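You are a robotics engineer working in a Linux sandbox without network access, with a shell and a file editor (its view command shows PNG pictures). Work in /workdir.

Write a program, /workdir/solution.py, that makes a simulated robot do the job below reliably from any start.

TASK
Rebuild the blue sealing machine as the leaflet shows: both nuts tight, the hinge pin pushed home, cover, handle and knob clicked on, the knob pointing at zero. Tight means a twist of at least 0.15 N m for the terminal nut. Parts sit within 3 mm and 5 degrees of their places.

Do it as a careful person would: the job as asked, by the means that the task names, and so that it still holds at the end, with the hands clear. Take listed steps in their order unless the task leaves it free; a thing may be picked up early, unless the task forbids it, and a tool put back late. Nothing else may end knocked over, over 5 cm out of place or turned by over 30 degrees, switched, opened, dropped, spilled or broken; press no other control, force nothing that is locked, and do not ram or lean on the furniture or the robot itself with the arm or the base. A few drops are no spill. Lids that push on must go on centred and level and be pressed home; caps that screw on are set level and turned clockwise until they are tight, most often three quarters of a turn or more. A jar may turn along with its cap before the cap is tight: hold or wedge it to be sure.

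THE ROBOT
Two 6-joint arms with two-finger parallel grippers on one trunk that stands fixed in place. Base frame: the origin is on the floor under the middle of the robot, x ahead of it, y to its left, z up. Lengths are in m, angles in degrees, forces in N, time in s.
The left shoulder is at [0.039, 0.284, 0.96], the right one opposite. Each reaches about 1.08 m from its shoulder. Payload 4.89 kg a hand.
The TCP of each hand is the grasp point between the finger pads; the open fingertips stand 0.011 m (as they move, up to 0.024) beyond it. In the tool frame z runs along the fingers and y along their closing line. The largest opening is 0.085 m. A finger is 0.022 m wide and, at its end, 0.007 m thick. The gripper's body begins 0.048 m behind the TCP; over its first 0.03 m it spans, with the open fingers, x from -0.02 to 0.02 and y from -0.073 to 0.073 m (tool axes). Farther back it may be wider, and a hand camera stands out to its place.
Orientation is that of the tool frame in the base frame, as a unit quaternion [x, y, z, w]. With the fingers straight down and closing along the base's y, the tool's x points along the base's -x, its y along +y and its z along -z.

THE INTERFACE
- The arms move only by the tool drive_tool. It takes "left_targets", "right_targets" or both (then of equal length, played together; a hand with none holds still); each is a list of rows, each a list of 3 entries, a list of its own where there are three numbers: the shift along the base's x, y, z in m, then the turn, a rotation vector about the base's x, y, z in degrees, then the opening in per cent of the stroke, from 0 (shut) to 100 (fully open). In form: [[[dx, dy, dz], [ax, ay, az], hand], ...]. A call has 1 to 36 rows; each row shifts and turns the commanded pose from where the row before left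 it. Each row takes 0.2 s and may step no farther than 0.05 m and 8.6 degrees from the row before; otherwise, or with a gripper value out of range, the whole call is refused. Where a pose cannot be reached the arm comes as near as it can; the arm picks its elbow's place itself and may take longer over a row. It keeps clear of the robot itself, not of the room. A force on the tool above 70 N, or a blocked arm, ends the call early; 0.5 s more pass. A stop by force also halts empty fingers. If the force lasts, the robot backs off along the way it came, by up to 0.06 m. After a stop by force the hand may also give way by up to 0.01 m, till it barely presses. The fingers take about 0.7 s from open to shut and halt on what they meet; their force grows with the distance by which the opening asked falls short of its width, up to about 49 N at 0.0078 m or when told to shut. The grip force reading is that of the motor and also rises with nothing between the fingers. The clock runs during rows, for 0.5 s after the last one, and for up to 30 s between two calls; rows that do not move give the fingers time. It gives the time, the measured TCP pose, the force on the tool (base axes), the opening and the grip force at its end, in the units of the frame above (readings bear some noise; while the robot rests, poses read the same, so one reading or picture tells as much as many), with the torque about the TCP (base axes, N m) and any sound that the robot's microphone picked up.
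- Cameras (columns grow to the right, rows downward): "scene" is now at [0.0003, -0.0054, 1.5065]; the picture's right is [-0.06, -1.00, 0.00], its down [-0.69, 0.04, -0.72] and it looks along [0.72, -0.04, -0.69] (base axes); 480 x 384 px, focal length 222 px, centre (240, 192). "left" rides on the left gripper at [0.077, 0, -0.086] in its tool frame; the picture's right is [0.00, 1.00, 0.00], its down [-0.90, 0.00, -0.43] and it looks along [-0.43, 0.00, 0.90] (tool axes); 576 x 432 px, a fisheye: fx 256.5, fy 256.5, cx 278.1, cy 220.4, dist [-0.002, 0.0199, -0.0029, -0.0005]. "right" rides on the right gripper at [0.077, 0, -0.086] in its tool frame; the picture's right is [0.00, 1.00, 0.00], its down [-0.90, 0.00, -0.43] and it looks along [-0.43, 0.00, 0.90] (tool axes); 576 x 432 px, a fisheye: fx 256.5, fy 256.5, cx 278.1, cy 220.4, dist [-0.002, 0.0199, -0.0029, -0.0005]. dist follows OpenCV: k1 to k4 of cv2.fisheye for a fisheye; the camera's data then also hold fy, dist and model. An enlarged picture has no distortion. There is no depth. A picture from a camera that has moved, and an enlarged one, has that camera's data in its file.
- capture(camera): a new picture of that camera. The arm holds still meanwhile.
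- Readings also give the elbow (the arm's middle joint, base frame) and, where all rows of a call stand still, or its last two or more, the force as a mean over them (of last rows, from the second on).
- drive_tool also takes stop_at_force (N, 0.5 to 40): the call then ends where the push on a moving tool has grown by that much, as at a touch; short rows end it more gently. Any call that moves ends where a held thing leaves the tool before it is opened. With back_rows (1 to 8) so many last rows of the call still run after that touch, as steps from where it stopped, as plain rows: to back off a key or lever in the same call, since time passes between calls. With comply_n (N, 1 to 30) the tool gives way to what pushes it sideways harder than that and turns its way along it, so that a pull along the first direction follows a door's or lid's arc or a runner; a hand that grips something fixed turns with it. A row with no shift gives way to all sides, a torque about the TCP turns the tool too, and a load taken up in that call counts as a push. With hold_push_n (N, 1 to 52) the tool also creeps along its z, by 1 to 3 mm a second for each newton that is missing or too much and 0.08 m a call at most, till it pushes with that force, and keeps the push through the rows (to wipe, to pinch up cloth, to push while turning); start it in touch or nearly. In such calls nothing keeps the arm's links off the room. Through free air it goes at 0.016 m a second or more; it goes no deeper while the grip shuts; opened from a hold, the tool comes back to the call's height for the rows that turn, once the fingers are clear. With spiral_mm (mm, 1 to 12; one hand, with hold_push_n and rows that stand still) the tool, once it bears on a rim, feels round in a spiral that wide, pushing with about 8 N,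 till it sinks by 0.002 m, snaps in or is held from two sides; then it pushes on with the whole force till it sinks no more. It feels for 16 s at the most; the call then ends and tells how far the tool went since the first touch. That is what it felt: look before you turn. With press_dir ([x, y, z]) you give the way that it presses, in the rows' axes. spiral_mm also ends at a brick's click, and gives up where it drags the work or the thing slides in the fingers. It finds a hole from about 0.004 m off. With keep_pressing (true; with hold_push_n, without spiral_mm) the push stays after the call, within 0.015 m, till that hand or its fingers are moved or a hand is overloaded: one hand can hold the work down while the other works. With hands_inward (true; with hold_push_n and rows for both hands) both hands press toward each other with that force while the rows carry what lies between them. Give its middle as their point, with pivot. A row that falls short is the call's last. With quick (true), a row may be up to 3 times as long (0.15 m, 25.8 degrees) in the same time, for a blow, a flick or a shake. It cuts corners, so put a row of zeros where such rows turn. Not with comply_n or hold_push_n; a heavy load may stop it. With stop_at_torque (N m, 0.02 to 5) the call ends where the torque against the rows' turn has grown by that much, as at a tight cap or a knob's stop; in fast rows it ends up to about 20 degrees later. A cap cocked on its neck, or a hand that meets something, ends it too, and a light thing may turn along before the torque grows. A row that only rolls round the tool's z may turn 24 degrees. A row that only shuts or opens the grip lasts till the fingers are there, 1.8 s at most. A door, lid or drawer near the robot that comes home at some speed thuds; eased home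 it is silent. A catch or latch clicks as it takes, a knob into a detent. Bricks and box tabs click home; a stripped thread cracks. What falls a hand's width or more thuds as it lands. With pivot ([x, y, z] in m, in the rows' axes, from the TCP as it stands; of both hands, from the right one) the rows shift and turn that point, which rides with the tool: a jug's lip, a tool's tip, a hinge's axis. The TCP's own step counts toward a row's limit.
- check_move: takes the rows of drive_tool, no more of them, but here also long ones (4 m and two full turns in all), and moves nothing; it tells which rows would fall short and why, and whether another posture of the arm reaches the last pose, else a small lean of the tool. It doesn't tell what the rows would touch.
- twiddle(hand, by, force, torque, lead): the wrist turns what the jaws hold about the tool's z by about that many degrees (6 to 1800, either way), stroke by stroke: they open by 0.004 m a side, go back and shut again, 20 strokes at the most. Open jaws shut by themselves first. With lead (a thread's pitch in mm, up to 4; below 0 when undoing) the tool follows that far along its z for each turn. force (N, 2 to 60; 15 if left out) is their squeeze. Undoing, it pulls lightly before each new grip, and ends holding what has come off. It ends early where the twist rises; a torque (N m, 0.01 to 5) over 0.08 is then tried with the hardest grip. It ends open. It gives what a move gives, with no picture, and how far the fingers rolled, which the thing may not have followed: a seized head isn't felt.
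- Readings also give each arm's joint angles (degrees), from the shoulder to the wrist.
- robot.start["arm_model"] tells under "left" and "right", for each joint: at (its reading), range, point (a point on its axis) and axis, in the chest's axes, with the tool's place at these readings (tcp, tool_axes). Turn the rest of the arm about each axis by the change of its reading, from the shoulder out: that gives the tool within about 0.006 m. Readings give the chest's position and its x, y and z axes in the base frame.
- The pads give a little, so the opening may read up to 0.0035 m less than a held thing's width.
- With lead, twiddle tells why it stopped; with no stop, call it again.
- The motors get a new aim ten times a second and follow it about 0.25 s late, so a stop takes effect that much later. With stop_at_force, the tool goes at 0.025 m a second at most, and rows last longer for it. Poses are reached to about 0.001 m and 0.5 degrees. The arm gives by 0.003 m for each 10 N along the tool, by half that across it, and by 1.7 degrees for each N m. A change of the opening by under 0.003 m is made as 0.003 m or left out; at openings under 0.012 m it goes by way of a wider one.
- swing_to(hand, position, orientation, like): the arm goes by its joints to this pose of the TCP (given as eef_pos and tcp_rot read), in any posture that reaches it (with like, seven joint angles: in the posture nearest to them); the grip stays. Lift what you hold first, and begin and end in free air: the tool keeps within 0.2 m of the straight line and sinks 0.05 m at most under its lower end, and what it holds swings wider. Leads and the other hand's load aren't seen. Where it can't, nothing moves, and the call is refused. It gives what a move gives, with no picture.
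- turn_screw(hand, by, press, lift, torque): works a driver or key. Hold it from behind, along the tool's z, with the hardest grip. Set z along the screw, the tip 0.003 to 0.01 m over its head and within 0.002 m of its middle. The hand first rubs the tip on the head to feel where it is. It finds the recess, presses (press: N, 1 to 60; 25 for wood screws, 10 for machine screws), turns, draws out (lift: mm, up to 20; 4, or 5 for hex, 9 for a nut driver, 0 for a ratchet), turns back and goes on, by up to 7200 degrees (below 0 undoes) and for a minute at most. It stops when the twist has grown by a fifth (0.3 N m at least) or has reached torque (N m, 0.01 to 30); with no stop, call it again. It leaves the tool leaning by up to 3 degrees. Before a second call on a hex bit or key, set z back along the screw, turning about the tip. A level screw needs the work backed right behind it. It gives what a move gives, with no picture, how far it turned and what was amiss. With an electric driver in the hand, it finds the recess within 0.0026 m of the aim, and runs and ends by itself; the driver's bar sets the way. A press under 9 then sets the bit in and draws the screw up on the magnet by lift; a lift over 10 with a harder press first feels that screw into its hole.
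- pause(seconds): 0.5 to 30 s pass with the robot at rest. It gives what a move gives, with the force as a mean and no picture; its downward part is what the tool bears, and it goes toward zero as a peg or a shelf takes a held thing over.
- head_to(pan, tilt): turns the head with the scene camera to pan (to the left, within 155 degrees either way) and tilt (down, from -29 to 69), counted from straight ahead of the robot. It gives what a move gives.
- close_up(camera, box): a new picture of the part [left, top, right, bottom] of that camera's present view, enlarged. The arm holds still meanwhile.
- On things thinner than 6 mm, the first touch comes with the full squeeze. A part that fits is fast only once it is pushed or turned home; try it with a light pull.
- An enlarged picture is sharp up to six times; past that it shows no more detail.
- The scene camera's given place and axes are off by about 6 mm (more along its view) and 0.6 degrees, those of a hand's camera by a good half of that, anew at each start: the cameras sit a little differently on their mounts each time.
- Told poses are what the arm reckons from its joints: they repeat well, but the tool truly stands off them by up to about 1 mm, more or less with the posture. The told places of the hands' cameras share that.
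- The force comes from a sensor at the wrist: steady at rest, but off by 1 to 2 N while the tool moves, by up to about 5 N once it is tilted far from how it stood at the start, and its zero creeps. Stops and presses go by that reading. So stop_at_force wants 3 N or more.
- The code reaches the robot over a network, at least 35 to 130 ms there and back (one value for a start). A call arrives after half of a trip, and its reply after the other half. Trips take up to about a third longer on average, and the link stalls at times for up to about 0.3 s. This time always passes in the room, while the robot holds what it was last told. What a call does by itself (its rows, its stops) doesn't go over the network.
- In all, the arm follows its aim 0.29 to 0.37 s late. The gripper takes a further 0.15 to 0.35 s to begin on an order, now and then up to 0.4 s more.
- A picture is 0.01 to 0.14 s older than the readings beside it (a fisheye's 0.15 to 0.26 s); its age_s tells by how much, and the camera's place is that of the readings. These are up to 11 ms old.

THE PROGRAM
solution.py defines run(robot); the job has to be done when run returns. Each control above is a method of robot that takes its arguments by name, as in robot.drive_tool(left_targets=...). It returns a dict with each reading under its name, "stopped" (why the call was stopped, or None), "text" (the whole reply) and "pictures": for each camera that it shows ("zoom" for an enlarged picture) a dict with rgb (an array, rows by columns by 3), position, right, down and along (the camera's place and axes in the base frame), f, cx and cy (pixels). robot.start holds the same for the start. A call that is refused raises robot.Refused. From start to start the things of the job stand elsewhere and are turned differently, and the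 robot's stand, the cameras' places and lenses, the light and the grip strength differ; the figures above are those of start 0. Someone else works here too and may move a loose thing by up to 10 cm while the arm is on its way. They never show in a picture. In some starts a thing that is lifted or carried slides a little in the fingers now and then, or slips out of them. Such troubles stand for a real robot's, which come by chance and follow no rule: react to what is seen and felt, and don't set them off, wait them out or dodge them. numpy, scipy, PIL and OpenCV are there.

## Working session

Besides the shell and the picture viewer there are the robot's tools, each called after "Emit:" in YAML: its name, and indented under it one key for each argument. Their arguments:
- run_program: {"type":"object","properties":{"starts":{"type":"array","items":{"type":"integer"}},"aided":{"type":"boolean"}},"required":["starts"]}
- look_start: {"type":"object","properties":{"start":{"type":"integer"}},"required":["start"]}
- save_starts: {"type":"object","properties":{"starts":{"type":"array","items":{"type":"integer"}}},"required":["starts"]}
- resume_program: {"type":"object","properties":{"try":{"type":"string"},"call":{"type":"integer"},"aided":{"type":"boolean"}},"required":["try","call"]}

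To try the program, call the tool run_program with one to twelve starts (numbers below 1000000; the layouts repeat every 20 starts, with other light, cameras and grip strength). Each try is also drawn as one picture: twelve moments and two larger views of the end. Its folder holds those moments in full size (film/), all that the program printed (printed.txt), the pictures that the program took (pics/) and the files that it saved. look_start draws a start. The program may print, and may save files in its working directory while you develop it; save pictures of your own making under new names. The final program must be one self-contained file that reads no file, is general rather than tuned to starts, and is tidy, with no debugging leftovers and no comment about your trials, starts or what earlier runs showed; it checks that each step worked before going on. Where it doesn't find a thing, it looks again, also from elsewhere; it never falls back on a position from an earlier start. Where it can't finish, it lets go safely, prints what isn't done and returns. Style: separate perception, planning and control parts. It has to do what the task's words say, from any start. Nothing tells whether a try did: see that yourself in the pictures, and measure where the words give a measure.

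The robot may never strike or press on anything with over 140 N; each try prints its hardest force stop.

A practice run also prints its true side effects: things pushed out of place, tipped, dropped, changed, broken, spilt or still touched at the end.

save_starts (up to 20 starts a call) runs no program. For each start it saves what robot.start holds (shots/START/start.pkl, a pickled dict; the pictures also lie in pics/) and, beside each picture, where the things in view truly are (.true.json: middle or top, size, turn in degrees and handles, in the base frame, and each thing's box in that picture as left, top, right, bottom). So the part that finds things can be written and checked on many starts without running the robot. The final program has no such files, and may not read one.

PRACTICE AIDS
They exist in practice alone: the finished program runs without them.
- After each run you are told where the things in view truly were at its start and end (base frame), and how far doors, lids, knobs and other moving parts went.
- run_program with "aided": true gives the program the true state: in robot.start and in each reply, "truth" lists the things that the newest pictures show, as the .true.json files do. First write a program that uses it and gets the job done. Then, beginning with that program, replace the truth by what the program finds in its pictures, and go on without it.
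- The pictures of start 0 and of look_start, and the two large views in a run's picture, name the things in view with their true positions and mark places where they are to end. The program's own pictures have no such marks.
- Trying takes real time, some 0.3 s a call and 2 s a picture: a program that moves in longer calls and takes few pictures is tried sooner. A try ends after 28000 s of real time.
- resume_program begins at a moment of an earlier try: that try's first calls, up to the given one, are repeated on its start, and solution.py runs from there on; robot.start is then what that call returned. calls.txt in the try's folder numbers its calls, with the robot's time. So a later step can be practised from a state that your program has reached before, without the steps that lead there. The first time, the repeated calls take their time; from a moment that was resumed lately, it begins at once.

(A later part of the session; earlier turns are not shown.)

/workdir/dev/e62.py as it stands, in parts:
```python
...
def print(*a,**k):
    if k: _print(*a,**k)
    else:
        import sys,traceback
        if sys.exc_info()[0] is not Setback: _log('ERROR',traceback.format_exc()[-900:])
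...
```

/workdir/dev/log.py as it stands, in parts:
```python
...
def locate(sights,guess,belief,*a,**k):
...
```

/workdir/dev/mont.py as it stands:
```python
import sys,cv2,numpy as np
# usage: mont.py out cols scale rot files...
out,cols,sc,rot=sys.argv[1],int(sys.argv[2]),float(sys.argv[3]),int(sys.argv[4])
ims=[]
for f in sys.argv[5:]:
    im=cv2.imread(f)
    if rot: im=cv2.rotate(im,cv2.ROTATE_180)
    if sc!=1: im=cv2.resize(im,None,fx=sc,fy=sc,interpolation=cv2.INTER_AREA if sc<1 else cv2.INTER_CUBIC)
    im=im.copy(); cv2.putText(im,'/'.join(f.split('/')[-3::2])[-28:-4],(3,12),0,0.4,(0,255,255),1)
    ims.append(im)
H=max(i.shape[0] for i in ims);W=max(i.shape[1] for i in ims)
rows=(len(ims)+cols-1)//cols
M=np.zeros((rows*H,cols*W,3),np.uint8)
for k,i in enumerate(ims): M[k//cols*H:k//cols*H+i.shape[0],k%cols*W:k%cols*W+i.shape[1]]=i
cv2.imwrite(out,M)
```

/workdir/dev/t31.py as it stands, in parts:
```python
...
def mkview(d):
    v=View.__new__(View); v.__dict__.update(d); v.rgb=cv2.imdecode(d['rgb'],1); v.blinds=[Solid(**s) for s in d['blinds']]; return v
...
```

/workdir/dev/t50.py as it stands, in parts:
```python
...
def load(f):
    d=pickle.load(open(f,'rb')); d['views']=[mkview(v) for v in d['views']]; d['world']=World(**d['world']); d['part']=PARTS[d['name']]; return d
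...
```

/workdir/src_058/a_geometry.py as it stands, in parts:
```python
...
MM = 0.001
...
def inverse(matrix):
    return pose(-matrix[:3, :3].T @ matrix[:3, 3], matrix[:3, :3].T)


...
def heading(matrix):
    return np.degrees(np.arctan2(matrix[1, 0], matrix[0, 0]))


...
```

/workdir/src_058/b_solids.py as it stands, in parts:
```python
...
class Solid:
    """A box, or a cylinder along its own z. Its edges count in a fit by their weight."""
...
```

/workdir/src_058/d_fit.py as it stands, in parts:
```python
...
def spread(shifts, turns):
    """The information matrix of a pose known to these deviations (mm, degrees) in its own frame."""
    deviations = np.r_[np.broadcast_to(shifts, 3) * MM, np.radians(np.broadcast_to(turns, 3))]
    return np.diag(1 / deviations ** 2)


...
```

```bash
cd /workdir && export OMP_NUM_THREADS=1 && ls runs/058_start46/pics | head -50 | tr '\n' ' '; python3 dev/mont.py /tmp/m.png 3 0.7 0 runs/058_start46/f020_held.jpg runs/058_start46/f022_machine.jpg runs/058_start46/f024_fitted.jpg
```

```text
000_left.json 000_left.png 000_right.json 000_right.png 000_scene.json 000_scene.png 007_zoom.json 007_zoom.png 011_zoom.json 011_zoom.png 016_zoom.json 016_zoom.png 019_zoom.json 019_zoom.png 020_scene.json 020_scene.png 021_zoom.json 021_zoom.png 026_left.json 026_left.png 029_zoom.json 029_zoom.png 030_zoom.json 030_zoom.png 031_zoom.json 031_zoom.png 032_zoom.json 032_zoom.png 033_zoom.json 033_zoom.png 034_zoom.json 034_zoom.png 039_right.json 039_right.png 044_right.json 044_right.png 047_right.json 047_right.png 056_right.json 056_right.png 064_right.json 064_right.png 070_zoom.json 070_zoom.png 074_zoom.json 074_zoom.png 088_right.json 088_right.png 107_left.json 107_left.png 
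```

```bash
cd /workdir; ./sm '058_start41' strip 1500; ./sm 058_start44 knob 1500; ./sm 058_start49 strip 1200; ./sm 058_start49 cover 1200; ./sm 058_start49 arm 1200; ./sm 058_start55 pin 1200; ./sm 058_start45 handle 1200; ./sm 058_start51 arm 1200
```

```text
41: plan shut [382 dropped] T(79,-4,60 t13) T(68,17,8 t0) T(68,0,8 t0) X(79,-4 u1.0 s1.68) plan shut [413 the right arm was stopped (stopped] T(79,-4,60 t5) x x X(84,3 u1.0 s0.95) X(79,-4 u1.0 s1.65) stage [482 the fingers did not get hold] T(78,-4,60 t5) X(83,0 u1.0 s0.87) x x X(78,-4 u1.0 s1.68) T(79,-4,59 t5) stage shut X(66,-16 u1.0 s0.79) x X(59,-8 u-0.0 s0.85) X(68,0 u1.0 s1.53) T(68,0,18 t0) plan [626 the fingers did not get hold] T(67,0,18 t0) FAILED
44: plan shut [44 dropped] T(70,-23,12 t90) x x x x X(70,-22 u-0.0 s0.73) x x x x x x X(70,-22 u-0.0 s0.86) x x x x x x FAILED
49: plan shut [175 dropped] T(77,-2,60 t7) T(55,17,8 t0) T(69,-7,8 t0) X(74,7 u1.0 s0.79) X(75,-6 u1.0 s0.71) X(70,8 u1.0 s0.71) X(68,-8 u1.0 s0.77) x X(93,-7 u1.0 s1.04) X(86,4 u1.0 s0.96) X(91,0 u1.0 s0.80) x plan X(75,6 u1.0 s0.72) X(77,-2 u0.9 s1.18) X(75,-6 u-0.0 s0.70) X(93,-7 u1.0 s0.84) X(93,-6 u1.0 s1.02) X(88,3 u1.0 s0.85) X(91,1 u0.0 s0.89) x plan [357 the fingers did not get hold] FAILED
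49: plan shut [667 dropped] T(62,13,8 t0) X(62,13 u1.0 s1.94) plan shut [902 it does not go in] T(79,-1,80 t1) X(63,13 u1.0 s1.95) plan shut [1128 it does not go in] FAILED
49: plan shut [1176 dropped] T(79,-0,97 t6) T(73,28,7 t0) [1185 the left arm fell short] T(76,-2,90 t15) x x x X(81,0 u0.0 s0.97) x x X(82,4 u1.0 s1.04) X(83,15 u-1.0 s0.79) X(80,-0 u-0.2 s1.74) T(82,-0,69 t104) stage shut shut FAILED [1307 arm] T(53,5,21 t0)
55: plan shut [842 dropped] T(86,-23,6 t33) T(82,-19,13 t0) X(85,-22 u1.0 s1.54) plan [871 the fingers met something on the] T(85,-23,6 t30) X(85,-22 u1.0 s1.49) stage shut X(72,-9 u1.0 s1.64) T(72,-9,6 t45) plan shut [1012 it is not seen in the] T(85,-12,92 t45) x x X(85,-12 u1.0 s1.34) [1044 it turns out to lie in] T(85,-12,91 t45) [1049 it is not seen in the] X(85,-12 u1.0 s1.49) [1066 it turns out to lie in] [1071 it is not seen in the] X(85,-12 u1.0 s1.49) [1087 it turns out to lie in] [1092 it is not seen in the] [1092 the pin could not be fitted] FAILED
45: plan shut [973 dropped] T(83,-7,67 t164) x x X(85,-7 u-1.0 s1.26) stage shut x x X(65,-1 u1.0 s0.80) x X(75,-3 u1.0 s0.79) x x X(86,-4 u0.0 s0.83) X(98,10 u0.1 s0.77) X(89,9 u0.2 s0.95) X(99,34 u1.0 s1.04) T(57,-19,-723 t180) plan X(98,35 u1.0 s0.88) x X(89,9 u0.2 s0.89) X(100,34 u-1.0 s0.81) X(96,8 u-0.9 s0.89) FAILED
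51: plan shut [736 dropped] T(-15,-29,-717 t90) T(95,13,7 t0) x X(95,-10 u0.0 s1.07) stage [766 the fingers did not get hold] X(94,-11 u-0.1 s0.86) X(95,-10 u0.0 s1.06) stage [808 the fingers did not get hold] X(94,-11 u-0.1 s0.82) X(93,-10 u1.0 s1.10) stage stage [868 the fingers did not get hold] X(89,-8 u-0.1 s1.15) [925 no hand can take it where] FAILED [931 arm]
```

```bash
cd /workdir && awk '/===== pin/,/===== handle/' runs/058_start55/log.txt | tail -62 | cut -c1-170
```

```text
 997 2035    f142_machine d 0.2 3.2 -0.9 -0.0 0.0 2.9 sup 0.65 n 80
 998 2036       -1.5 -19.2 1.1 -0.3 -0.0 -3.3 F -9 -0 0 M -0.03 0.02 0.04 gap 15.6
 999 2037       -0.9 -18.0 0.9 -0.3 -0.1 -3.3 F -10 -2 0 M -0.08 0.02 0.10 gap 15.6
1000 2038       -0.4 -15.3 0.9 -0.3 -0.1 -3.2 F -9 -2 -1 M -0.08 0.13 0.18 gap 15.6
1001 2039       -0.2 -14.3 1.1 -0.3 -0.0 -3.1 F -11 -2 2 M -0.04 0.04 0.21 gap 15.6
1002 2040       -0.1 -13.3 1.1 -0.4 -0.0 -3.1 F -10 -2 -0 M -0.07 0.15 0.25 gap 15.6
1004 2040    f143_machine d 1.4 3.8 2.1 -0.0 -0.1 0.3 sup 0.48 n 93
1004 2040    f144_machine d 1.1 4.2 0.1 -0.0 0.0 2.0 sup 0.69 n 83
1005 2042        F -7 -1 1 M 0.00 0.07 0.27 gap 15.6
1006 2043        F -3 -0 -1 M 0.02 0.12 0.27 gap 15.6
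1012 2047    f145_machine d -0.2 -0.5 -1.1 -0.6 -0.1 0.3 sup 0.78 n 333
1012 2047    f146_fitted d -0.6 -7.9 -0.1 0.0 -0.0 -0.1 sup 0.23 n 153
1012 2047    f147_fitted d -0.6 -7.9 -0.1 0.0 -0.0 -0.1 sup 0.23 n 153
1012 2047 SETBACK it is not seen in the hinge
1012 2047   TRUE hinge pin 0.847 -0.121 0.822 yaw -89.0 tilt 45 z [0.808, 0.835]
1012 2047   TRUE pin rest 0.818 -0.189 0.743 yaw -86.0 tilt 0 z [0.73, 0.757]
1031 2075  examine 0.807 -0.123 0.728 -> None
1037 2085  examine 0.781 -0.151 0.728 -> None
1044 2098  examine 0.831 -0.124 0.777 -> 0.848 -0.118 0.821 -88 up -0.1 0.1 1.0 sup 1.34
1044 2098 SETBACK it turns out to lie in its place
1044 2098   TRUE hinge pin 0.847 -0.121 0.821 yaw -89.0 tilt 45 z [0.808, 0.835]
1044 2098   TRUE pin rest 0.818 -0.189 0.743 yaw -86.0 tilt 0 z [0.73, 0.757]
1049 2105    f151_machine d -2.6 2.1 4.1 0.3 0.7 -0.1 sup 0.77 n 321
1049 2105    f152_fitted d -0.8 11.4 -0.2 0.0 0.0 -0.1 sup 0.28 n 105
1049 2105    f153_fitted d -0.8 11.4 -0.2 0.0 0.0 -0.1 sup 0.28 n 105
1049 2105 SETBACK it is not seen in the hinge
1049 2105   TRUE hinge pin 0.847 -0.121 0.821 yaw -89.0 tilt 45 z [0.808, 0.835]
1049 2105   TRUE pin rest 0.818 -0.189 0.743 yaw -86.0 tilt 0 z [0.73, 0.757]
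1066 2127  examine 0.833 -0.123 0.781 -> 0.848 -0.120 0.821 -92 up -0.1 0.1 1.0 sup 1.49
1066 2127 SETBACK it turns out to lie in its place
1066 2127   TRUE hinge pin 0.847 -0.121 0.821 yaw -89.0 tilt 45 z [0.808, 0.835]
1066 2127   TRUE pin rest 0.818 -0.189 0.743 yaw -86.0 tilt 0 z [0.73, 0.757]
1071 2134    f155_machine d 0.1 0.3 0.1 0.4 0.7 -0.1 sup 0.76 n 323
1071 2134    f156_fitted d -0.8 11.4 -0.1 0.0 0.0 -0.1 sup 0.32 n 106
1071 2134    f157_fitted d -0.8 11.4 -0.1 0.0 0.0 -0.1 sup 0.32 n 106
1071 2134 SETBACK it is not seen in the hinge
1071 2134   TRUE hinge pin 0.847 -0.121 0.821 yaw -89.0 tilt 45 z [0.808, 0.835]
1071 2134   TRUE pin rest 0.818 -0.189 0.743 yaw -86.0 tilt 0 z [0.73, 0.757]
1087 2155  examine 0.834 -0.124 0.781 -> 0.848 -0.120 0.821 -93 up -0.1 0.1 1.0 sup 1.49
1087 2155 SETBACK it turns out to lie in its place
1087 2155   TRUE hinge pin 0.847 -0.121 0.821 yaw -89.0 tilt 45 z [0.808, 0.835]
1087 2155   TRUE pin rest 0.818 -0.189 0.743 yaw -86.0 tilt 0 z [0.73, 0.757]
1092 2162    f159_machine d -0.3 -0.1 0.3 0.4 0.7 0.0 sup 0.76 n 324
1092 2162    f160_fitted d -0.8 11.4 -0.1 0.0 0.0 -0.1 sup 0.32 n 103
1092 2162    f161_fitted d -0.8 11.4 -0.1 0.0 0.0 -0.1 sup 0.32 n 103
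1092 2162 SETBACK it is not seen in the hinge
1092 2162   TRUE hinge pin 0.847 -0.121 0.821 yaw -89.0 tilt 45 z [0.808, 0.835]
1092 2162   TRUE pin rest 0.818 -0.189 0.743 yaw -86.0 tilt 0 z [0.73, 0.757]
1092 2162 SETBACK the pin could not be fitted
1092 2162   TRUE hinge pin 0.847 -0.121 0.821 yaw -89.0 tilt 45 z [0.808, 0.835]
1092 2162   TRUE pin rest 0.818 -0.189 0.743 yaw -86.0 tilt 0 z [0.73, 0.757]
1092 2162 FAILED _inst(F)
         ~~~~~^^^
  File "solution.py", line 2900, in g
    r=f(self,*a,**k)
  File "solution.py", line 2900, in g
    r=f(self,*a,**k)
  File "solution.py", line 2283, in install
    raise Setback(f"the {self.part.name} could not be fitted")
<run_path>.Setback: the pin could not be fitted

1094 2166 ===== handle real 4142 cpu 823
```

```bash
cd /workdir && awk '/===== knob/,/===== bar/' runs/058_start44/log.txt | cut -c1-150 | head -50
```

```text
  31   40 ===== knob real 79 cpu 15
  31   40  plan right lean 0 yaw 0 at 0 0 8 cost 0.0 spare 16 src 0.796 -0.413 0.729 -0 up 0.0 0.0 1.0    knob
  34   56    f007_loose d -0.6 0.2 0.6 -0.0 0.0 4.6 sup 0.92 n 41
  37   58    f008_loose d -0.3 0.3 0.6 -0.0 0.0 1.3 sup 0.90 n 41
  39   62   shut gap 24.2 force 40
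  42   69 DROP 11/24
  44   70 SETBACK dropped
  44   70   TRUE timer knob 0.699 -0.229 0.742 yaw -3.0 tilt 90 z [0.727, 0.757]
  59  109  examine 0.702 -0.230 0.729 -> None
  66  130  examine 0.697 -0.225 0.776 -> None
  72  154  examine 0.828 -0.158 0.778 -> None
  78  177  examine 0.667 -0.178 0.729 -> None
  93  219  examine 0.699 -0.230 0.729 -> 0.699 -0.221 0.742 -91 up 1.0 0.0 -0.0 sup 0.73
 100  244  examine 0.826 -0.142 0.778 -> None
 107  272  examine 0.791 0.023 0.778 -> None
 107  272  examine 1.037 0.169 0.729 -> None
 121  325  examine 0.856 0.010 0.729 -> None
 130  356  examine 0.825 -0.163 0.778 -> None
 142  396  examine 0.806 0.002 0.777 -> None
 150  428  examine 0.702 -0.228 0.728 -> 0.699 -0.221 0.742 -102 up 1.0 -0.0 -0.0 sup 0.86
 156  454  examine 0.694 -0.317 0.729 -> None
 170  509  examine 0.706 -0.261 0.778 -> None
 176  532  examine 0.698 -0.230 0.729 -> None
 188  571  examine 0.675 0.121 0.729 -> None
 194  594  examine 0.741 0.032 0.778 -> None
 206  644  examine 0.851 -0.018 0.778 -> None
 206  644 FAILED .py", line 2899, in g
    if before: before(self,*a,**k)
               ~~~~~~^^^^^^^^^^^^^
  File "solution.py", line 3005, in _cap
    if S.rig.reading['time']-_S['began']>600: raise KeyError('too long')
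                                              ^^^^^^^^^^^^^^^^^^^^^^^^^^
KeyError: 'too long'

 208  663 ===== bar real 1441 cpu 334
```

```bash
cd /workdir && export OMP_NUM_THREADS=1 && ls runs/058_start55/f14[5-7]* runs/058_start55/f15[1-7]*; python3 dev/mont.py /tmp/m.png 2 0.6 0 runs/058_start55/f145_machine.jpg runs/058_start55/f146_fitted.jpg runs/058_start55/f155_machine.jpg runs/058_start55/f156_fitted.jpg; cat src/f_eyes.py | sed -n 75,205p
```

```text
runs/058_start55/f145_machine.jpg
runs/058_start55/f146_fitted.jpg
runs/058_start55/f146_fitted.pkl
runs/058_start55/f147_fitted.jpg
runs/058_start55/f147_fitted.pkl
runs/058_start55/f151_machine.jpg
runs/058_start55/f152_fitted.jpg
runs/058_start55/f152_fitted.pkl
runs/058_start55/f153_fitted.jpg
runs/058_start55/f153_fitted.pkl
runs/058_start55/f154_tumbled.jpg
runs/058_start55/f154_tumbled.pkl
runs/058_start55/f155_machine.jpg
runs/058_start55/f156_fitted.jpg
runs/058_start55/f156_fitted.pkl
runs/058_start55/f157_fitted.jpg
runs/058_start55/f157_fitted.pkl
# ======================================================================
# Perception: close measurements with a hand's camera
# ======================================================================

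TRUSTED, SURE, CLEARLY = 0.5, 0.65, 0.08


def sights_of(views, solids, others=()):
    return [(view.behind(view.blinds + list(others)), solids) for view in views]


class Gauge:
    """Measures things that are roughly known already, and keeps the world up to date."""

    def __init__(self, eyes, world):
        self.eyes, self.world = eyes, world

    def views(self, hand, points=()):
        """The whole picture of a hand that has come to rest, and an enlarged one round each point."""
        self.eyes.rig.rest()
        return [self.eyes.wide(hand)] + [self.close(hand, point, 25 * MM) for point in points]

    def close(self, hand, point, radius):
        return self.eyes.close(hand, point + grid(*[(-radius, radius)] * 3))

    def loose(self, views, part):
        """Measure a loose part. Tells whether it lay about where it was thought to."""
        world, at = self.world, self.world.loose[part.name]
        attitude, on_rest = part.attitude(at), world.on_rest(part)
        lie = part.lie(attitude)
        solids, lowered = placed(part.solids, lie), lie @ spot(0, 0, -part.raised)
        rest = placed(part.rest, lowered) if on_rest else []
        others = world.standing() + world.lying(part.name, part.name if on_rest else None)
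        sights, belief = sights_of(views, solids + rest, others), spread((8, 8, 2), (0.2, 0.2, 6))
        ranges = (10, 10, 0), (0, 0, 4 * (not part.round))
        fit = max((locate(sights, at @ alias @ inverse(lie), belief, *ranges, grain=1.5) for alias in part.aliases),
                  key=lambda fit: fit.evidence)
        if on_rest and fit.support > TRUSTED:
            world.rests[part.name] = fit.at @ lowered
            fit = locate(sights_of(views, solids + placed(rest, pose(), 0.0), others), fit.at,
                         spread((2, 2, 0.5), (0.2, 0.2, 1)), (0, 0, 0), grain=1.5)
        if fit.support < TRUSTED:
            return False
        world.loose[part.name] = self.oriented(views, part, fit.at @ lie)
        return True

    def tumbled(self, views, part, place, eye):
        """The merit and the pose of a part that lies anyhow, from pictures taken at two sides.

        It was seen at a place on the ground from an eye, but may as well lie askew on something, nearer to that eye.
        """
        others = self.world.standing() + self.world.lying()
        nearer = (eye - place[:3, 3]) / (eye[2] - place[2, 3])
        swerve, pitch = (np.degrees(min(length * MM / part.size, 0.45)) for length in (13, 24))
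        best, most, grain = (0.0, place), 0.0, 2 if part.round else 3.5
        rises = (0, 6, 16, 26) if part.round or place[2, 3] < self.world.table + 20 * MM else (0, 6, 16, 26, -12, -22)
        for rise, attitude in itertools.product(rises, part.attitudes):
            lie, period = part.lie(attitude), part.period(attitude)
            sights = sights_of(views, placed(part.solids, lie), others)
            belief = spread((12, 12, 6), (10, pitch, swerve)) if rise else spread((12, 12, 1), (0.2, 0.2, swerve))
            ranges = (12, 9, 6 * (rise != 0)), (0, pitch * (rise != 0 and not part.round), swerve * (period > 1))
            at = max((locate(sights, moved(place, rise * MM * nearer) @ turn(Z, yaw), belief, *ranges, grain)
                      for yaw in range(0, period, 45 if part.round else 180)), key=lambda fit: fit.evidence).at
            singles = [locate([sight], at, spread((3, 3, 0.5), (0.2, 0.2, swerve)), (3, 3, 0),
                              (0, 0, 20 * (part.round and period > 1)), grain=1.5) for sight in sights]
            painted = np.mean([likeness(*sight, at) for sight in sights])
            evidence = painted * sum(fit.evidence - CLEARLY * fit.count * (rise != 0) for fit in singles)
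            if evidence > most and self.world.admits(part, at @ lie):
                best, most = (painted + np.mean([fit.support for fit in singles]), at @ lie), evidence
        return best[0], self.oriented(views, part, best[1])

    def oriented(self, views, part, at):
        """A part's pose; that of the upright knob turned to its mark, if a view shows all of its top."""
        top = apply(at, grid((-8, 8), (-8, 8), [17]) * MM)
        for view in views if part.solids is KNOB and part.attitude(at) is UPRIGHT else ():
            free = cast(view.blinds + self.world.standing(), view.eye, unit(top - view.eye))[0]
            if (free > np.linalg.norm(top - view.eye, axis=1)).all():
                return self.by_mark(view, at)
        return at

    @staticmethod
    def by_mark(view, knob):
        """The knob's pose, turned to where its mark is seen."""
        turns = [turn(Z, yaw) for yaw in range(0, 360, 2)]
        marks = np.array([apply(knob @ by, grid([0], (-4, -6, -8, -9.5), [16.3]) * MM) for by in turns])
        shade = sample(view.tones(0.8), view.project(marks))[..., 0].mean(1)
        return knob @ turns[sum(np.roll(shade, k) for k in range(-4, 5)).argmin()]

    @classmethod
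    def by_slope(cls, view, knob):
        """The same from an enlarged picture, and finer, by the slope of the mark's middle line."""
        knob = cls.by_mark(view, knob)
        along, across = np.linspace(-9.7, -2, 30), np.linspace(-3, 3, 61)
        points = grid(across, along, [16.3]).reshape(len(across), len(along), 3) * MM
        shade = sample(view.tones(0.8), view.project(apply(knob, points)))[..., 0]
        dark, light = np.percentile(shade, (15, 70))
        ink = np.clip(3 * (light - shade) / max(light - dark, 1) - 1, 1e-6, 1)
        return knob @ turn(Z, -np.degrees(np.polyfit(along, across @ ink / ink.sum(0), 1)[0]))

    def held(self, views, part, hold, guess):
        """The pose of a part between the pads, where it may have slid or swung; None if it is not seen."""
        sights, best = sights_of(views, placed(part.solids, inverse(hold.anchor))), None
        for slide, swing in ((1, 1), (4, 3), (12, 12)):
            belief = spread((0.4 + 0.6 * slide, 0.3, 0.4 + 0.5 * slide), (0.2, swing, 2 if part.round else 0.4))
            fit = locate(sights, guess @ hold.anchor, belief, (slide, 0, slide), (0, swing, 0))
            if best is None or fit.support > best.support + CLEARLY:
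                best = fit
            if slide > 1 and best.support > SURE:
                break
        return best.at @ inverse(hold.anchor) if best.support > TRUSTED else None

    def machine(self, views, others=(), but=None):
        """Measure the body as this hand sees it. Tells whether it stood about where it was thought to."""
        sights = sights_of(views, self.world.assembly(but), others)
        for reach, twist, grain in ((4, 0, 1.0), (15, 3, 2.0)):
            belief = spread((reach, reach, 2.5), (0.15, 0.15, 0.3 + twist))
            fit = locate(sights, level(self.world.body), belief, (reach, reach, 2), (0, 0, twist), grain)
            if fit.support > TRUSTED:
                self.world.body = fit.at
                return True
        return False

    def fitted(self, views, part, expected, others=(), play=(2, 2, 5), twist=(0, 3, 1.5)):
        """The pose of a part in the machine, within some play (mm, degrees) of what is expected; or None."""
        sights = sights_of(views, part.solids, self.world.machine(but=part.name) + list(others))
        flat, free = (locate(sights, expected, spread(np.maximum(shifts, 0.5), np.maximum(turns, 0.2)), shifts, turns)
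                      for shifts, turns in ((np.multiply(play, X + Y), np.multiply(twist, Z)), (play, twist)))
        fit = flat if flat.support > max(free.support - 2 * CLEARLY, TRUSTED) else free
        return fit.at if fit.support > TRUSTED else None
```

View /tmp/m.png

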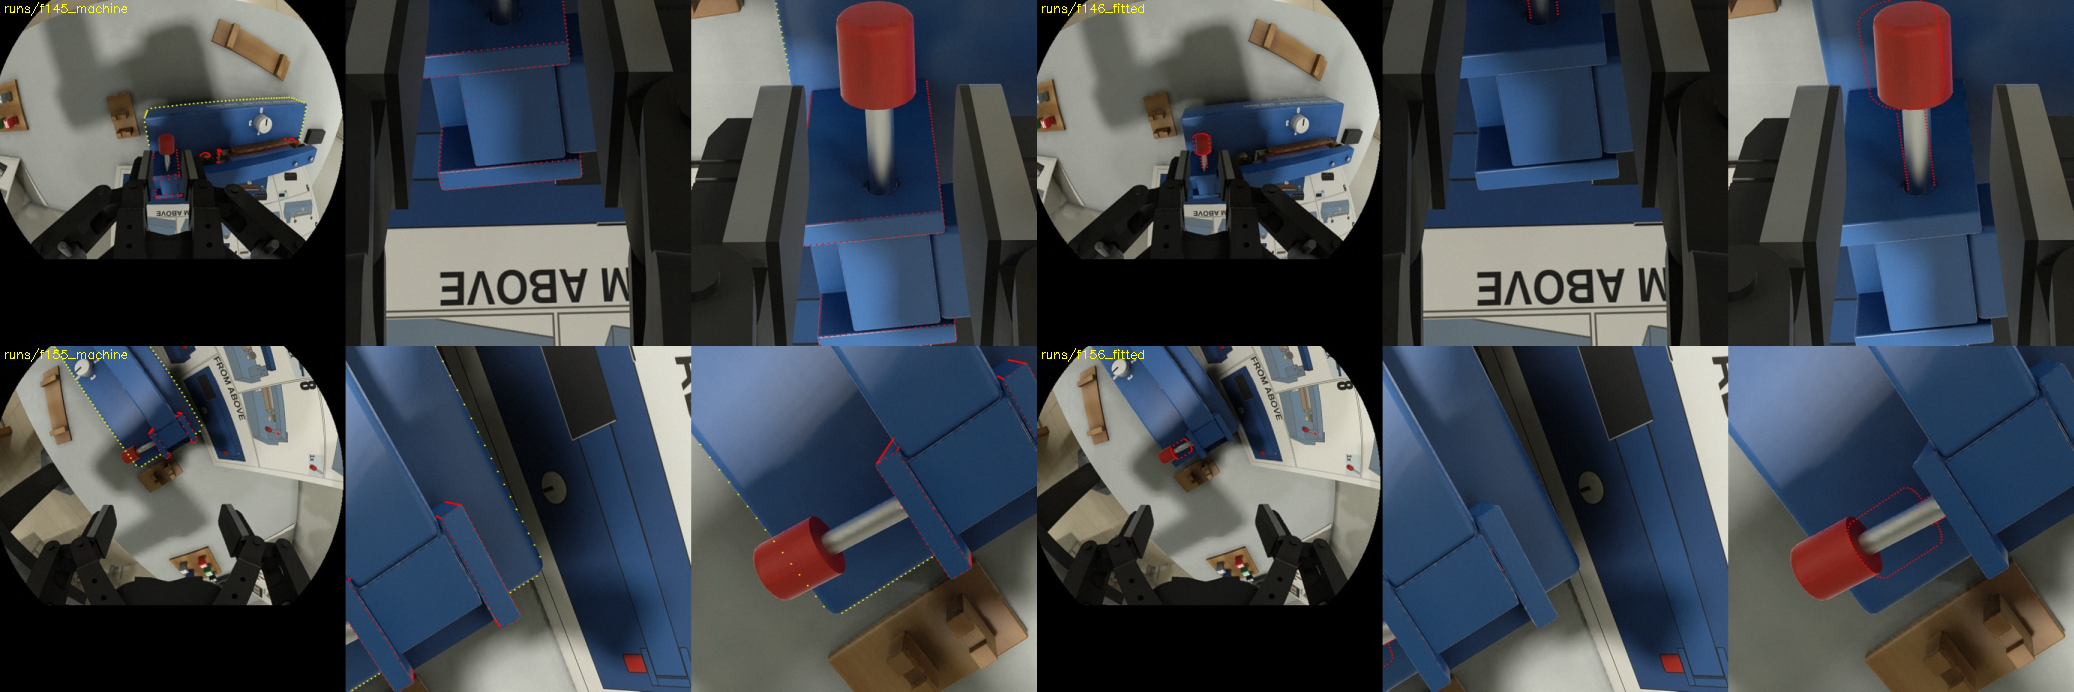

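```bash
cd /workdir && awk '/===== pin/,/===== handle/' runs/058_start55/log.txt | tail -100 | head -40 | cut -c1-150; grep -n "^PIN\b\|^PIN \|\"pin\"" src/c_models.py; sed -n 1,30p dev/t50.py
```

```text
 942 1983    f130_loose d 0.4 0.3 -0.3 0.0 0.0 -0.8 sup 0.87 n 50
 944 1987   shut gap 15.6 force 37
 950 1995    f131_held d -0.0 -0.2 1.0 0.0 -0.5 0.8 sup 0.83 n 280
 950 1995    f132_held d -0.1 -0.2 1.0 0.0 -0.6 0.8 sup 0.83 n 280
 950 1995    f133_machine d 0.3 -1.8 -2.7 0.0 -0.1 -0.0 sup 0.75 n 224
 955 1998    f134_held d 0.3 -0.1 -0.0 0.0 0.0 0.1 sup 0.82 n 290
 955 1998    f135_held d 0.3 -0.1 -0.0 0.0 0.0 0.1 sup 0.82 n 290
 955 1998    f136_machine d 0.0 0.2 0.2 0.0 -0.1 0.0 sup 0.75 n 219
 962 2007   aligned 0.38 0.23 -0.01 0.38 0.19 -0.27
 964 2009       -0.2 -46.3 -0.3 0.3 0.2 0.1 F 0 -0 -0 M -0.01 0.06 0.01 gap 15.6
 965 2010       0.5 -44.2 -0.5 0.3 0.2 0.1 F 0 -0 0 M 0.00 0.02 0.01 gap 15.6
 966 2011       0.1 -43.3 -0.4 0.3 0.2 0.2 F -3 -0 1 M 0.00 -0.01 0.02 gap 15.6
 967 2012       -0.2 -42.0 -0.3 -0.1 0.2 0.1 F -5 -0 -0 M 0.01 0.11 -0.01 gap 15.6
 968 2012       -0.3 -40.3 -0.2 -0.1 0.2 0.2 F -7 1 0 M 0.01 0.06 0.04 gap 15.6
 970 2014    f137_machine d 0.1 -0.1 0.6 -0.0 -0.0 -0.1 sup 0.78 n 62
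 971 2015       -0.4 -38.2 -1.0 -0.0 0.1 0.3 F -8 0 1 M 0.03 0.03 0.03 gap 15.6
 972 2016       -0.4 -36.8 -1.1 -0.0 0.1 0.3 F -8 1 2 M 0.00 0.00 0.03 gap 15.6
 973 2016       -0.3 -34.9 -0.7 -0.1 0.0 0.1 F -8 -0 2 M 0.05 0.00 0.02 gap 15.6
 974 2017       -0.4 -32.8 -0.4 -0.3 0.0 0.1 F -8 0 0 M -0.01 0.10 0.02 gap 15.6
 975 2018       -0.4 -32.3 -0.3 -0.1 0.1 0.0 F -8 -1 1 M 0.01 0.04 -0.06 gap 15.6
 977 2019    f138_machine d -0.0 0.0 0.2 -0.0 -0.0 0.0 sup 0.56 n 62
 978 2020       -0.4 -30.5 -0.8 -0.1 0.0 0.1 F -7 0 1 M 0.00 0.06 0.01 gap 15.6
 979 2021       -0.3 -28.4 -0.0 -0.3 0.0 0.1 F -9 0 1 M 0.02 0.03 -0.01 gap 15.6
 980 2022       -0.3 -26.9 -0.3 -0.1 0.0 0.1 F -9 0 1 M 0.01 0.06 -0.01 gap 15.6
 981 2023       -0.4 -24.4 -0.2 -0.1 0.0 0.1 F -8 -0 1 M 0.02 0.11 -0.02 gap 15.6
 983 2024    f139_machine d -2.1 1.5 -0.5 -0.1 -0.2 0.3 sup 0.51 n 62
 984 2025       1.8 -24.5 -0.1 -0.1 0.1 -0.2 F -10 0 2 M -0.01 0.01 -0.03 gap 15.6
 985 2026       2.0 -22.5 -0.0 -0.1 0.1 -0.2 F -10 -0 3 M 0.05 0.02 -0.01 gap 15.6
 986 2026       2.0 -20.0 0.3 -0.2 0.1 -0.2 F -9 -0 1 M 0.00 0.09 0.01 gap 15.6
 987 2027       2.1 -19.2 0.5 -0.1 0.1 -0.2 F -10 -0 2 M 0.01 0.08 0.00 gap 15.6
 988 2028       2.5 -17.6 0.4 -0.2 0.1 -0.0 F -8 0 -0 M 0.00 0.03 0.00 gap 15.6
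 990 2029    f140_machine d 3.9 2.7 0.9 -0.1 -0.1 0.3 sup 0.56 n 81
 991 2030       -1.5 -19.9 -0.0 -0.2 0.1 -0.5 F -9 0 1 M -0.01 0.03 0.00 gap 15.6
 992 2031       -1.3 -17.2 -0.2 -0.1 0.1 -0.5 F -9 0 1 M -0.03 0.04 -0.01 gap 15.6
 993 2032       -1.2 -15.6 -0.4 -0.1 -0.1 -0.6 F -9 -2 1 M -0.06 0.06 -0.03 gap 15.6
 994 2033       -1.1 -14.0 -0.2 -0.2 -0.1 -0.6 F -9 -1 0 M -0.10 0.08 -0.02 gap 15.6
 995 2034       -1.2 -12.8 -0.0 -0.2 -0.1 -0.6 F -9 -1 1 M -0.08 0.04 -0.04 gap 15.6
 997 2035    f141_machine d -0.8 3.2 0.5 0.0 0.0 0.0 sup 0.41 n 90
 997 2035    f142_machine d 0.2 3.2 -0.9 -0.0 0.0 2.9 sup 0.65 n 80
 998 2036       -1.5 -19.2 1.1 -0.3 -0.0 -3.3 F -9 -0 0 M -0.03 0.02 0.04 gap 15.6
73:PIN = [
281:    Part("pin", PIN, spot(HINGE[0], LINE - CHEEK + 13.7, HINGE[1]), [turn(Y, a) for a in (0, -10, 10, -20, 20)],
exec(open('/workdir/dev/t31.py').read())
def load(f):
    d=pickle.load(open(f,'rb')); d['views']=[mkview(v) for v in d['views']]; d['world']=World(**d['world']); d['part']=PARTS[d['name']]; return d
if __name__=='__main__':
  for f in sorted(glob.glob('/workdir/runs/056_start122/out*.pkl')):
    d=load(f); cv2.imwrite('/tmp/'+os.path.basename(f)[:-3]+'png',d['views'][0].rgb[...,::-1])
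    print(f[-9:],d['centre'],[(np.round(p[:3,3],3),round(heading(p))) for p in d['world'].guesses(d['part'],d['views'],d['centre'],d['radius'])])
```

```bash
cd /workdir && cat ck; ./ck '04[23]*' | cut -c1-200; ./ck '058*' | cut -c1-200;  ./ck '038*' | cut -c1-200
```

```text
#!/usr/bin/env python3
import sys,glob,re
for d in sorted(glob.glob('/workdir/runs/'+sys.argv[1])):
    S={s.split(' real')[0]:s for s in open(d+'/log.txt').read().split('===== ')[1:]}; o=d.split('start')[1]+':'
    for n in ('first nut','second nut'):
        if n in S:
            t=re.findall(r'tighten (\d+) grip \S+ twist (\S+)',S[n]); r=re.findall(r'run_down (\d+)',S[n])
            o+=' nut %.1ft '%(sum(map(int,r))/360)+'/'.join(x[1] for x in t)
    if 'pin' in S:
        f=re.findall(r'_fitted d \S+ (\S+) .* sup (\S+)',S['pin']); F=[sum(float(x)**2 for x in m[:2])**.5 for m in re.findall(r' F (\S+) (\S+) (\S+) M',S['pin'])]
        o+=' pin '+' '.join('%.1f(%s)'%(17-float(a),b) for a,b in f[::2])+' Fmed %.0f max %.0f'%(sorted(F)[len(F)//2],max(F)) if F else ''
    o+=' snaps '+''.join(n[0] for n in S if 'heard: snap' in S[n])+' aligns '+''.join(str(S[n].count('aligned')) for n in S)
    print(o)
40: nut 6.0t 0.23 nut 6.3t 0.32 pin -0.1(0.84) Fmed 3 max 10 snaps kch aligns 111111111
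41: nut 6.3t 0.31 nut 6.0t 0.24 pin -0.2(0.89) Fmed 8 max 11 snaps kch aligns 111111111
42: nut 6.0t 0.24 nut 6.0t 0.24 pin -0.1(0.90) Fmed 4 max 10 snaps kch aligns 111111111
43: nut 6.0t 0.08/0.27 nut 6.0t 0.27 pin -0.4(0.85) Fmed 3 max 11 snaps kch aligns 111111111
44: nut 6.0t 0.28 nut 6.0t 0.31 pin 0.1(0.90) Fmed 5 max 10 snaps kch aligns 111111111
45: nut 6.0t 0.24 nut 6.0t 0.24 pin 1.5(0.82) -0.3(0.75) Fmed 6 max 9 snaps kch aligns 111111111
46: nut 6.0t 0.25 nut 6.0t 0.28 pin -0.2(0.92) Fmed 4 max 11 snaps kch aligns 111111111
47: nut 6.0t 0.26 nut 6.0t 0.27 pin -0.5(0.89) Fmed 6 max 10 snaps kch aligns 111111111
48: nut 6.0t 0.25 nut 5.7t 0.02/0.33 pin -0.1(0.91) Fmed 4 max 11 snaps kch aligns 111111111
49: nut 6.0t 0.26 nut 6.0t 0.29 pin -0.3(0.95) Fmed 7 max 8 snaps kch aligns 111111111
50: nut 6.0t 0.24 nut 6.0t 0.27 pin -0.4(0.95) Fmed 7 max 8 snaps kch aligns 111111111
51: nut 5.8t 0.02/-0.01/0.21 nut 6.0t 0.29 pin 0.0(0.86) Fmed 7 max 10 snaps kch aligns 121111111
52: nut 6.0t 0.32 nut 6.0t 0.26 pin 1.0(0.80) Fmed 6 max 10 snaps kch aligns 111111111
53: nut 6.4t -0.01/0.36 nut 6.0t 0.26 pin -0.6(0.88) Fmed 7 max 11 snaps kch aligns 111111111
54: nut 5.7t 0.01/0.24 nut 6.0t 0.28 pin -0.4(0.93) Fmed 6 max 9 snaps kch aligns 111111111
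55: nut 6.3t 0.33 nut 6.0t 0.26 pin -0.2(0.90) Fmed 7 max 9 snaps kch aligns 111111111
56: nut 6.0t 0.31 nut 6.0t 0.23 pin 0.2(0.87) Fmed 6 max 10 snaps kch aligns 111111111
57: nut 6.0t 0.28 nut 6.3t 0.17/0.30 pin 0.0(0.93) Fmed 5 max 9 snaps kch aligns 111111111
58: nut 6.0t 0.26 nut 6.0t 0.32 pin -0.5(0.92) Fmed 5 max 11 snaps kch aligns 111111111
59: nut 5.7t 0.03/0.13/0.30 nut 6.0t 0.29 pin -0.3(0.92) Fmed 7 max 10 snaps kch aligns 111111111
60: nut 6.0t 0.26 nut 6.3t 0.27 pin 16.6(0.85) -0.4(0.79) Fmed 8 max 9 snaps kch aligns 211111111
61: nut 6.0t 0.24 nut 6.0t 0.26 pin -0.7(0.86) Fmed 6 max 9 snaps kch aligns 111111111
62: nut 6.0t 0.30 nut 6.3t 0.34 pin -0.1(0.89) Fmed 6 max 10 snaps kch aligns 111111111
63: nut 6.0t 0.30 nut 6.0t 0.27 pin -0.3(0.86) Fmed 4 max 12 snaps kch aligns 111111111
41: nut 0.0t  nut 0.0t  snaps kc aligns 1101010
43: nut 0.0t  nut 0.0t  pin -0.1(0.88) Fmed 4 max 10 snaps kc aligns 111111110
44: nut 0.0t  nut 0.0t  pin 0.3(0.90) Fmed 5 max 11 snaps ch aligns 011101111
45: nut 0.0t  nut 0.0t  pin -1.1(0.56) Fmed 5 max 8 snaps k aligns 111111110
46: nut 0.0t  nut 0.0t  snaps k aligns 1111110
47: nut 0.0t  nut 0.0t  pin 0.2(0.87) Fmed 5 max 9 snaps kch aligns 111111211
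49: nut 0.0t  nut 0.0t  snaps k aligns 11011200
51: nut 0.0t  nut 0.0t  snaps c aligns 0111110
55: nut 0.0t  nut 0.0t  pin 24.9(0.23) 5.6(0.28) 5.6(0.32) 5.6(0.32) Fmed 9 max 11 snaps k aligns 111111111
58: nut 0.0t  nut 0.0t  pin 1.0(0.85) 0.0(0.71) Fmed 7 max 11 snaps kh aligns 141111111
24: nut 6.0t 0.27 nut 6.0t 0.25 pin 6.7(0.84) Fmed 8 max 8 snaps kch aligns 111111112
25: nut 6.0t 0.25 nut 6.0t 0.25 pin 8.8(0.87) 6.3(0.68) Fmed 3 max 5 snaps kch aligns 111111131
27: nut 6.0t 0.31 nut 6.0t 0.25 pin 6.7(0.84) Fmed 4 max 5 snaps kch aligns 111111111
29: nut 6.0t 0.30 nut 6.0t 0.26 pin 6.6(0.95) Fmed 4 max 4 snaps kch aligns 111111211
30: nut 6.0t 0.26 nut 6.3t 0.34 pin 6.2(0.92) Fmed 5 max 6 snaps kch aligns 111111111
33: nut 5.8t 0.02/0.26 nut 6.3t 0.34 pin 6.8(0.92) Fmed 3 max 6 snaps kch aligns 121111211
34: nut 6.0t 0.28 nut 6.3t 0.31 pin 7.5(0.90) Fmed 6 max 6 snaps kch aligns 121111111
35: nut 6.0t 0.28 nut 6.0t 0.34 pin 7.2(0.89) Fmed 4 max 4 snaps kch aligns 111111111
36: nut 6.0t 0.04/0.32 nut 5.7t 0.03/0.20 pin 7.1(0.86) Fmed 4 max 7 snaps kch aligns 211111111
37: nut 6.0t 0.31 nut 5.8t 0.01/0.25 pin 6.6(0.95) Fmed 4 max 4 snaps kch aligns 111211111
38: nut 6.0t 0.27 nut 6.0t 0.23 pin 6.9(0.87) Fmed 5 max 7 snaps kch aligns 111111111
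39: nut 6.0t 0.24 nut 6.3t 0.30 pin 6.9(0.91) Fmed 5 max 7 snaps kch aligns 111111111
```

```bash
cd /workdir && sed -n 60,82p src/c_models.py; sed -n 262,290p src/c_models.py; grep -n "def locate" -A48 src/d_fit.py; grep -n "pkl" dev/log.py; cat dev/t31.py | head -20
```

```text
    *(box((-57.9, 57.9), span(0, 11.2, 13.4, s), (0, 14.3), "tan", 0.3) for s in SIDES),
]

ARM = [
    box((-121.5, 100.7), (-12.83, 12.83), (18.4, 35.9), "blue", 1.5),
    box((100.7, 120.0), (-12.95, 12.95), (18.4, 35.9), "blue", 0.3),
    box((99.6, 100.7), (-11, 11), (35.9, 35.95), "black"),
    box((-81.4, 35.4), (-10.9, 10.9), (6.5, 18.4), "steel", 0.3),
    box((-81.4, 35.4), (-10.8, 10.8), (0.2, 6.5), "red", 0.3),
    *(post(x, 0, (33, 41.0), 6.9, "steel", 0, 0.4) for x in PEGS),
    *(rod(110, span(0, 12.9, 13.0, s), 27.35, 6.7, "hole") for s in SIDES),
]

PIN = [
    rod(0, (-32.0, -13.7), 0, 16.0, "red", 1.5),
    rod(0, (-16.0, 27.5), 0, 6.0, "steel"),
    rod(0, (27.5, 32.0), 0, 2.5, "steel", 1.0, 0.0),
]

HANDLE = [
    box((-33.7, 33.7), (-17.6, 17.6), (5.8, 15.0), "black", 2.5),
    box((-33.9, 33.9), (-17.95, 17.95), (0.05, 5.8), "black", 0.5),
    *(post(18 * s, 0, (0, 0.05), 7.4, "hole") for s in SIDES),
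BY_A_LUG = Grip(15.8, 1.5, (0, 180), along_x(-83, 83), lean=30)

PARTS = {part.name: part for part in (
    Part("knob", KNOB, spot(*SHAFT, DECK), ONE_WAY, [Grip(24, 3, ALL_ROUND)], ((0, 0, 5),), 9,
         clicks=True, round=True, attitudes=(UPRIGHT, INVERTED, ON_END[0])),
    Part("bar", BAR, spot(MIDDLE, LINE, DECK), EITHER_END, [Grip(14, 5, spots=along_x(0, -20, 20))],
         ((55, 0, 0), (-55, 0, 0)), 4, 2.0, attitudes=(UPRIGHT, ON_SIDE[0])),
    Part("strip", STRIP, spot(MIDDLE, LINE, DECK + 12), EITHER_END,
         [Grip(5, -2.5, spots=along_x(0, -14, 14, -27, 27), lean=30)], ((83, 0, 0), (-83, 0, 0)), 14.8, 3.3,
         poise=spot(0, 0, 2.7), rest=STRIP_REST, raised=15.9, attitudes=(UPRIGHT, ON_SIDE[0])),
    *(Part(name, NUT, spot(x, LINE, DECK + 16), [turn(Z, a) for a in ALL_ROUND], [Grip(23.3, 2.5)], ((0, 0, 3),),
           9.5, 3.0, round=True, poise=spot(0, 0, PITCH * FREE_TURNS), attitudes=(UPRIGHT, INVERTED, ON_END[0]))
      for name, x in zip(("first nut", "second nut"), STUDS)),
    Part("cover", COVER, spot(MIDDLE, LINE, DECK + 0.1), EITHER_END, [Grip(26.8, 4, spots=along_x(0, -15, 15))],
         ((55, 0, 0), (-55, 0, 0)), 13.5, clicks=True, attitudes=(UPRIGHT, INVERTED, ON_SIDE[0])),
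    Part("arm", ARM, spot(HINGE[0] - 110, LINE, HINGE[1] - 27.35), ONE_WAY,
         [Grip(25.7, 19, (180,), along_x(15, 0, 30, -15)), Grip(25.7, 19, (0,), along_x(15, 0, 30, -15), cost=1.5)],
         ((112, 0, 27),), 23.5, 8.0, way=(1, 0, 0), poise=spot(110, 0, 31) @ turn(Y, 5) @ spot(-110, 0, -27),
         attitudes=(UPRIGHT, INVERTED, *ON_SIDE)),
    Part("pin", PIN, spot(HINGE[0], LINE - CHEEK + 13.7, HINGE[1]), [turn(Y, a) for a in (0, -10, 10, -20, 20)],
         [Grip(16, -7.5, (90,), ((0, -26.5), (0, -30))), Grip(16, -7.5, (270,), ((0, -26.5), (0, -30)), cost=1.0)],
         ((0, 30, 0), (0, -20, 0)), 45.7, way=(0, 1, 0), rest=PIN_REST, raised=25.2,
         attitudes=(turn(Z, 90) @ turn(X, -8),)),
    Part("handle", HANDLE, spot(np.mean(PEGS), 0, 35.9), EITHER_END,
         [Grip(35.9, 3, spots=along_x(0, -10, 10)), Grip(67.8, 3, (90,), cost=2.0)], ((18, 0, 0), (-18, 0, 0)),
         5.3, clicks=True, carrier="arm", attitudes=(UPRIGHT, INVERTED, ON_SIDE[0])),
)}


209:def locate(sights, guess, belief, shifts, turns=(0, 0, 0), grain=1.0, keep=3):
210-    """The best fit of a shape within these ranges (mm, degrees, in its own frame) of a guess."""
211-    size = np.abs(corners_of(sights[0][1])).max() / MM
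212-    starts = scan(sights, guess, trial_steps(shifts, turns, grain, size), grain, keep)
213-    reaches = np.geomspace(1.5 * grain, 0.35 * grain, 4)
214-    fits = [fit_shape(sights, at, belief, reaches, guess) for at in starts]
215-    return max(fits, key=lambda fit: fit.support * np.sqrt(fit.count))
216-
217-
36:    _p.dump((sl,guess,belief,a,k,fit.__dict__),open(name+'.pkl','wb'))
59:    _p.dump(dict(calls=_S['calls'],world=dict(F.world.__dict__,felt=[]),cor=e.corrections,mounts=e.mounts,lenses={k:dict(v.__dict__,_tones={}) for k,v in e.lenses.items()},op=F.rig.openings,start={k:v for k,v in _S['start'].items() if k!='pictures'}),open('state_%s.pkl'%F.part.name.replace(' ','_'),'wb'))
67:    _S['n']+=1; _p.dump(dict(name=part.name,place=place,eye=eye,world=dict(G.world.__dict__,felt=[]),views=[dict(v.__dict__,rgb=cv2.imencode('.png',v.rgb)[1],_tones={},blinds=[s.__dict__ for s in v.blinds]) for v in views]),open('f%03d_tumbled.pkl'%_S['n'],'wb'))
exec(open('/workdir/dev/common.py').read())
def mkview(d):
    v=View.__new__(View); v.__dict__.update(d); v.rgb=cv2.imdecode(d['rgb'],1); v.blinds=[Solid(**s) for s in d['blinds']]; return v
def loaddrop(f):
    d=pickle.load(open(f,'rb')); d['tiles']=[mkview(v) for v in d['tiles']]; d['views']=[mkview(v) for v in d['views']]; d['world']=World(**{k.replace('clicked','fast'):v for k,v in d['world'].items()}); return d
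def flat(d,r=.42,cell=.001):
    c=cells_round(d['world'].body[:3,3]+.005*Z,r,cell)[::-1,::-1]; im=np.zeros(c.shape,np.uint8)
    for v in d['tiles']:
        p=v.project(c); m=v.shows(p); im[m]=sample(v.rgb,p)[m]
    return im
```

```bash
cd /workdir && export OMP_NUM_THREADS=1 OPENBLAS_NUM_THREADS=1; sed -n 28,40p dev/log.py | cut -c1-260; cat > dev/t52.py <<'E'
exec(open('/workdir/dev/t31.py').read())
import time
for n in ('146','152','156'):
    sl,guess,belief,a,k,fit=pickle.load(open('/workdir/runs/058_start55/f%s_fitted.pkl'%n,'rb'))
    sights=[(mkview(v),[Solid(**s) for s in ss]) for v,ss in sl]
    for play,twist,grain in (((0,19,0),(0,0,0),1),((1,19,0),(0,0,5),1),((2,19,0),(0,0,6),1),((2,19,1),(3,0,6),1)):
        t=time.time(); f=locate(sights,guess,spread(np.maximum(play,.5),np.maximum(twist,.2)),play,twist,grain)
        e=inverse(guess)@f.at
        print(n,play,twist,np.round(e[:3,3]/MM,1),round(heading(e),1),'sup %.2f'%f.support,'%.1fs'%(time.time()-t))
E
python3 dev/t52.py
```

```text
        try: e,px,n=seen_outline(view,solids,fit.at,6)
        except Exception: continue
        for p,w in zip(px,e.weights):
            if np.abs(p).max()<5000: cv2.circle(im,tuple(np.round(p*16).astype(int)),12,(255,0,0) if w>=.5 else (255,255,0),-1,cv2.LINE_AA,4)
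        ims.append(np.pad(im,((0,max(576-im.shape[0],0)),(0,0),(0,0)))[:576])
    cv2.imwrite(name+'.jpg',np.hstack(ims)[...,::-1])
    if fit.support>.65: return fit
    sl=[(dict(v.__dict__,rgb=cv2.imencode('.png',v.rgb)[1],_tones={},blinds=[s.__dict__ for s in v.blinds]),[s.__dict__ for s in so]) for v,so in sights]
    _p.dump((sl,guess,belief,a,k,fit.__dict__),open(name+'.pkl','wb'))
    return fit
def _wrap(cls,name,before=None,after=None):
    f=getattr(cls,name)
    def g(self,*a,**k):
146 (0, 19, 0) (0, 0, 0) [-0.6 -7.9 -0.1] -0.1 sup 0.23 0.3s
146 (1, 19, 0) (0, 0, 5) [-1.  -6.9 -0.7] -4.5 sup 0.83 0.3s
146 (2, 19, 0) (0, 0, 6) [-1.  -6.9 -0.7] -4.5 sup 0.83 0.3s
146 (2, 19, 1) (3, 0, 6) [-1.  -6.7 -0.4] -4.4 sup 0.85 0.6s
152 (0, 19, 0) (0, 0, 0) [-0.8 11.4 -0.2] -0.1 sup 0.28 0.3s
152 (1, 19, 0) (0, 0, 5) [-1.1 -5.5 -1.2] -5.3 sup 0.83 0.3s
152 (2, 19, 0) (0, 0, 6) [-1.1 -5.5 -1.2] -5.3 sup 0.83 0.3s
152 (2, 19, 1) (3, 0, 6) [-1.1 -6.  -1.9] -5.0 sup 0.88 0.5s
156 (0, 19, 0) (0, 0, 0) [-0.8 11.4 -0.1] -0.1 sup 0.32 0.3s
156 (1, 19, 0) (0, 0, 5) [-1.1 -5.5 -1.1] -5.2 sup 0.83 0.3s
156 (2, 19, 0) (0, 0, 6) [-1.1 -5.5 -1.1] -5.2 sup 0.83 0.3s
156 (2, 19, 1) (3, 0, 6) [-1.  -6.  -1.7] -4.9 sup 0.88 0.5s
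```

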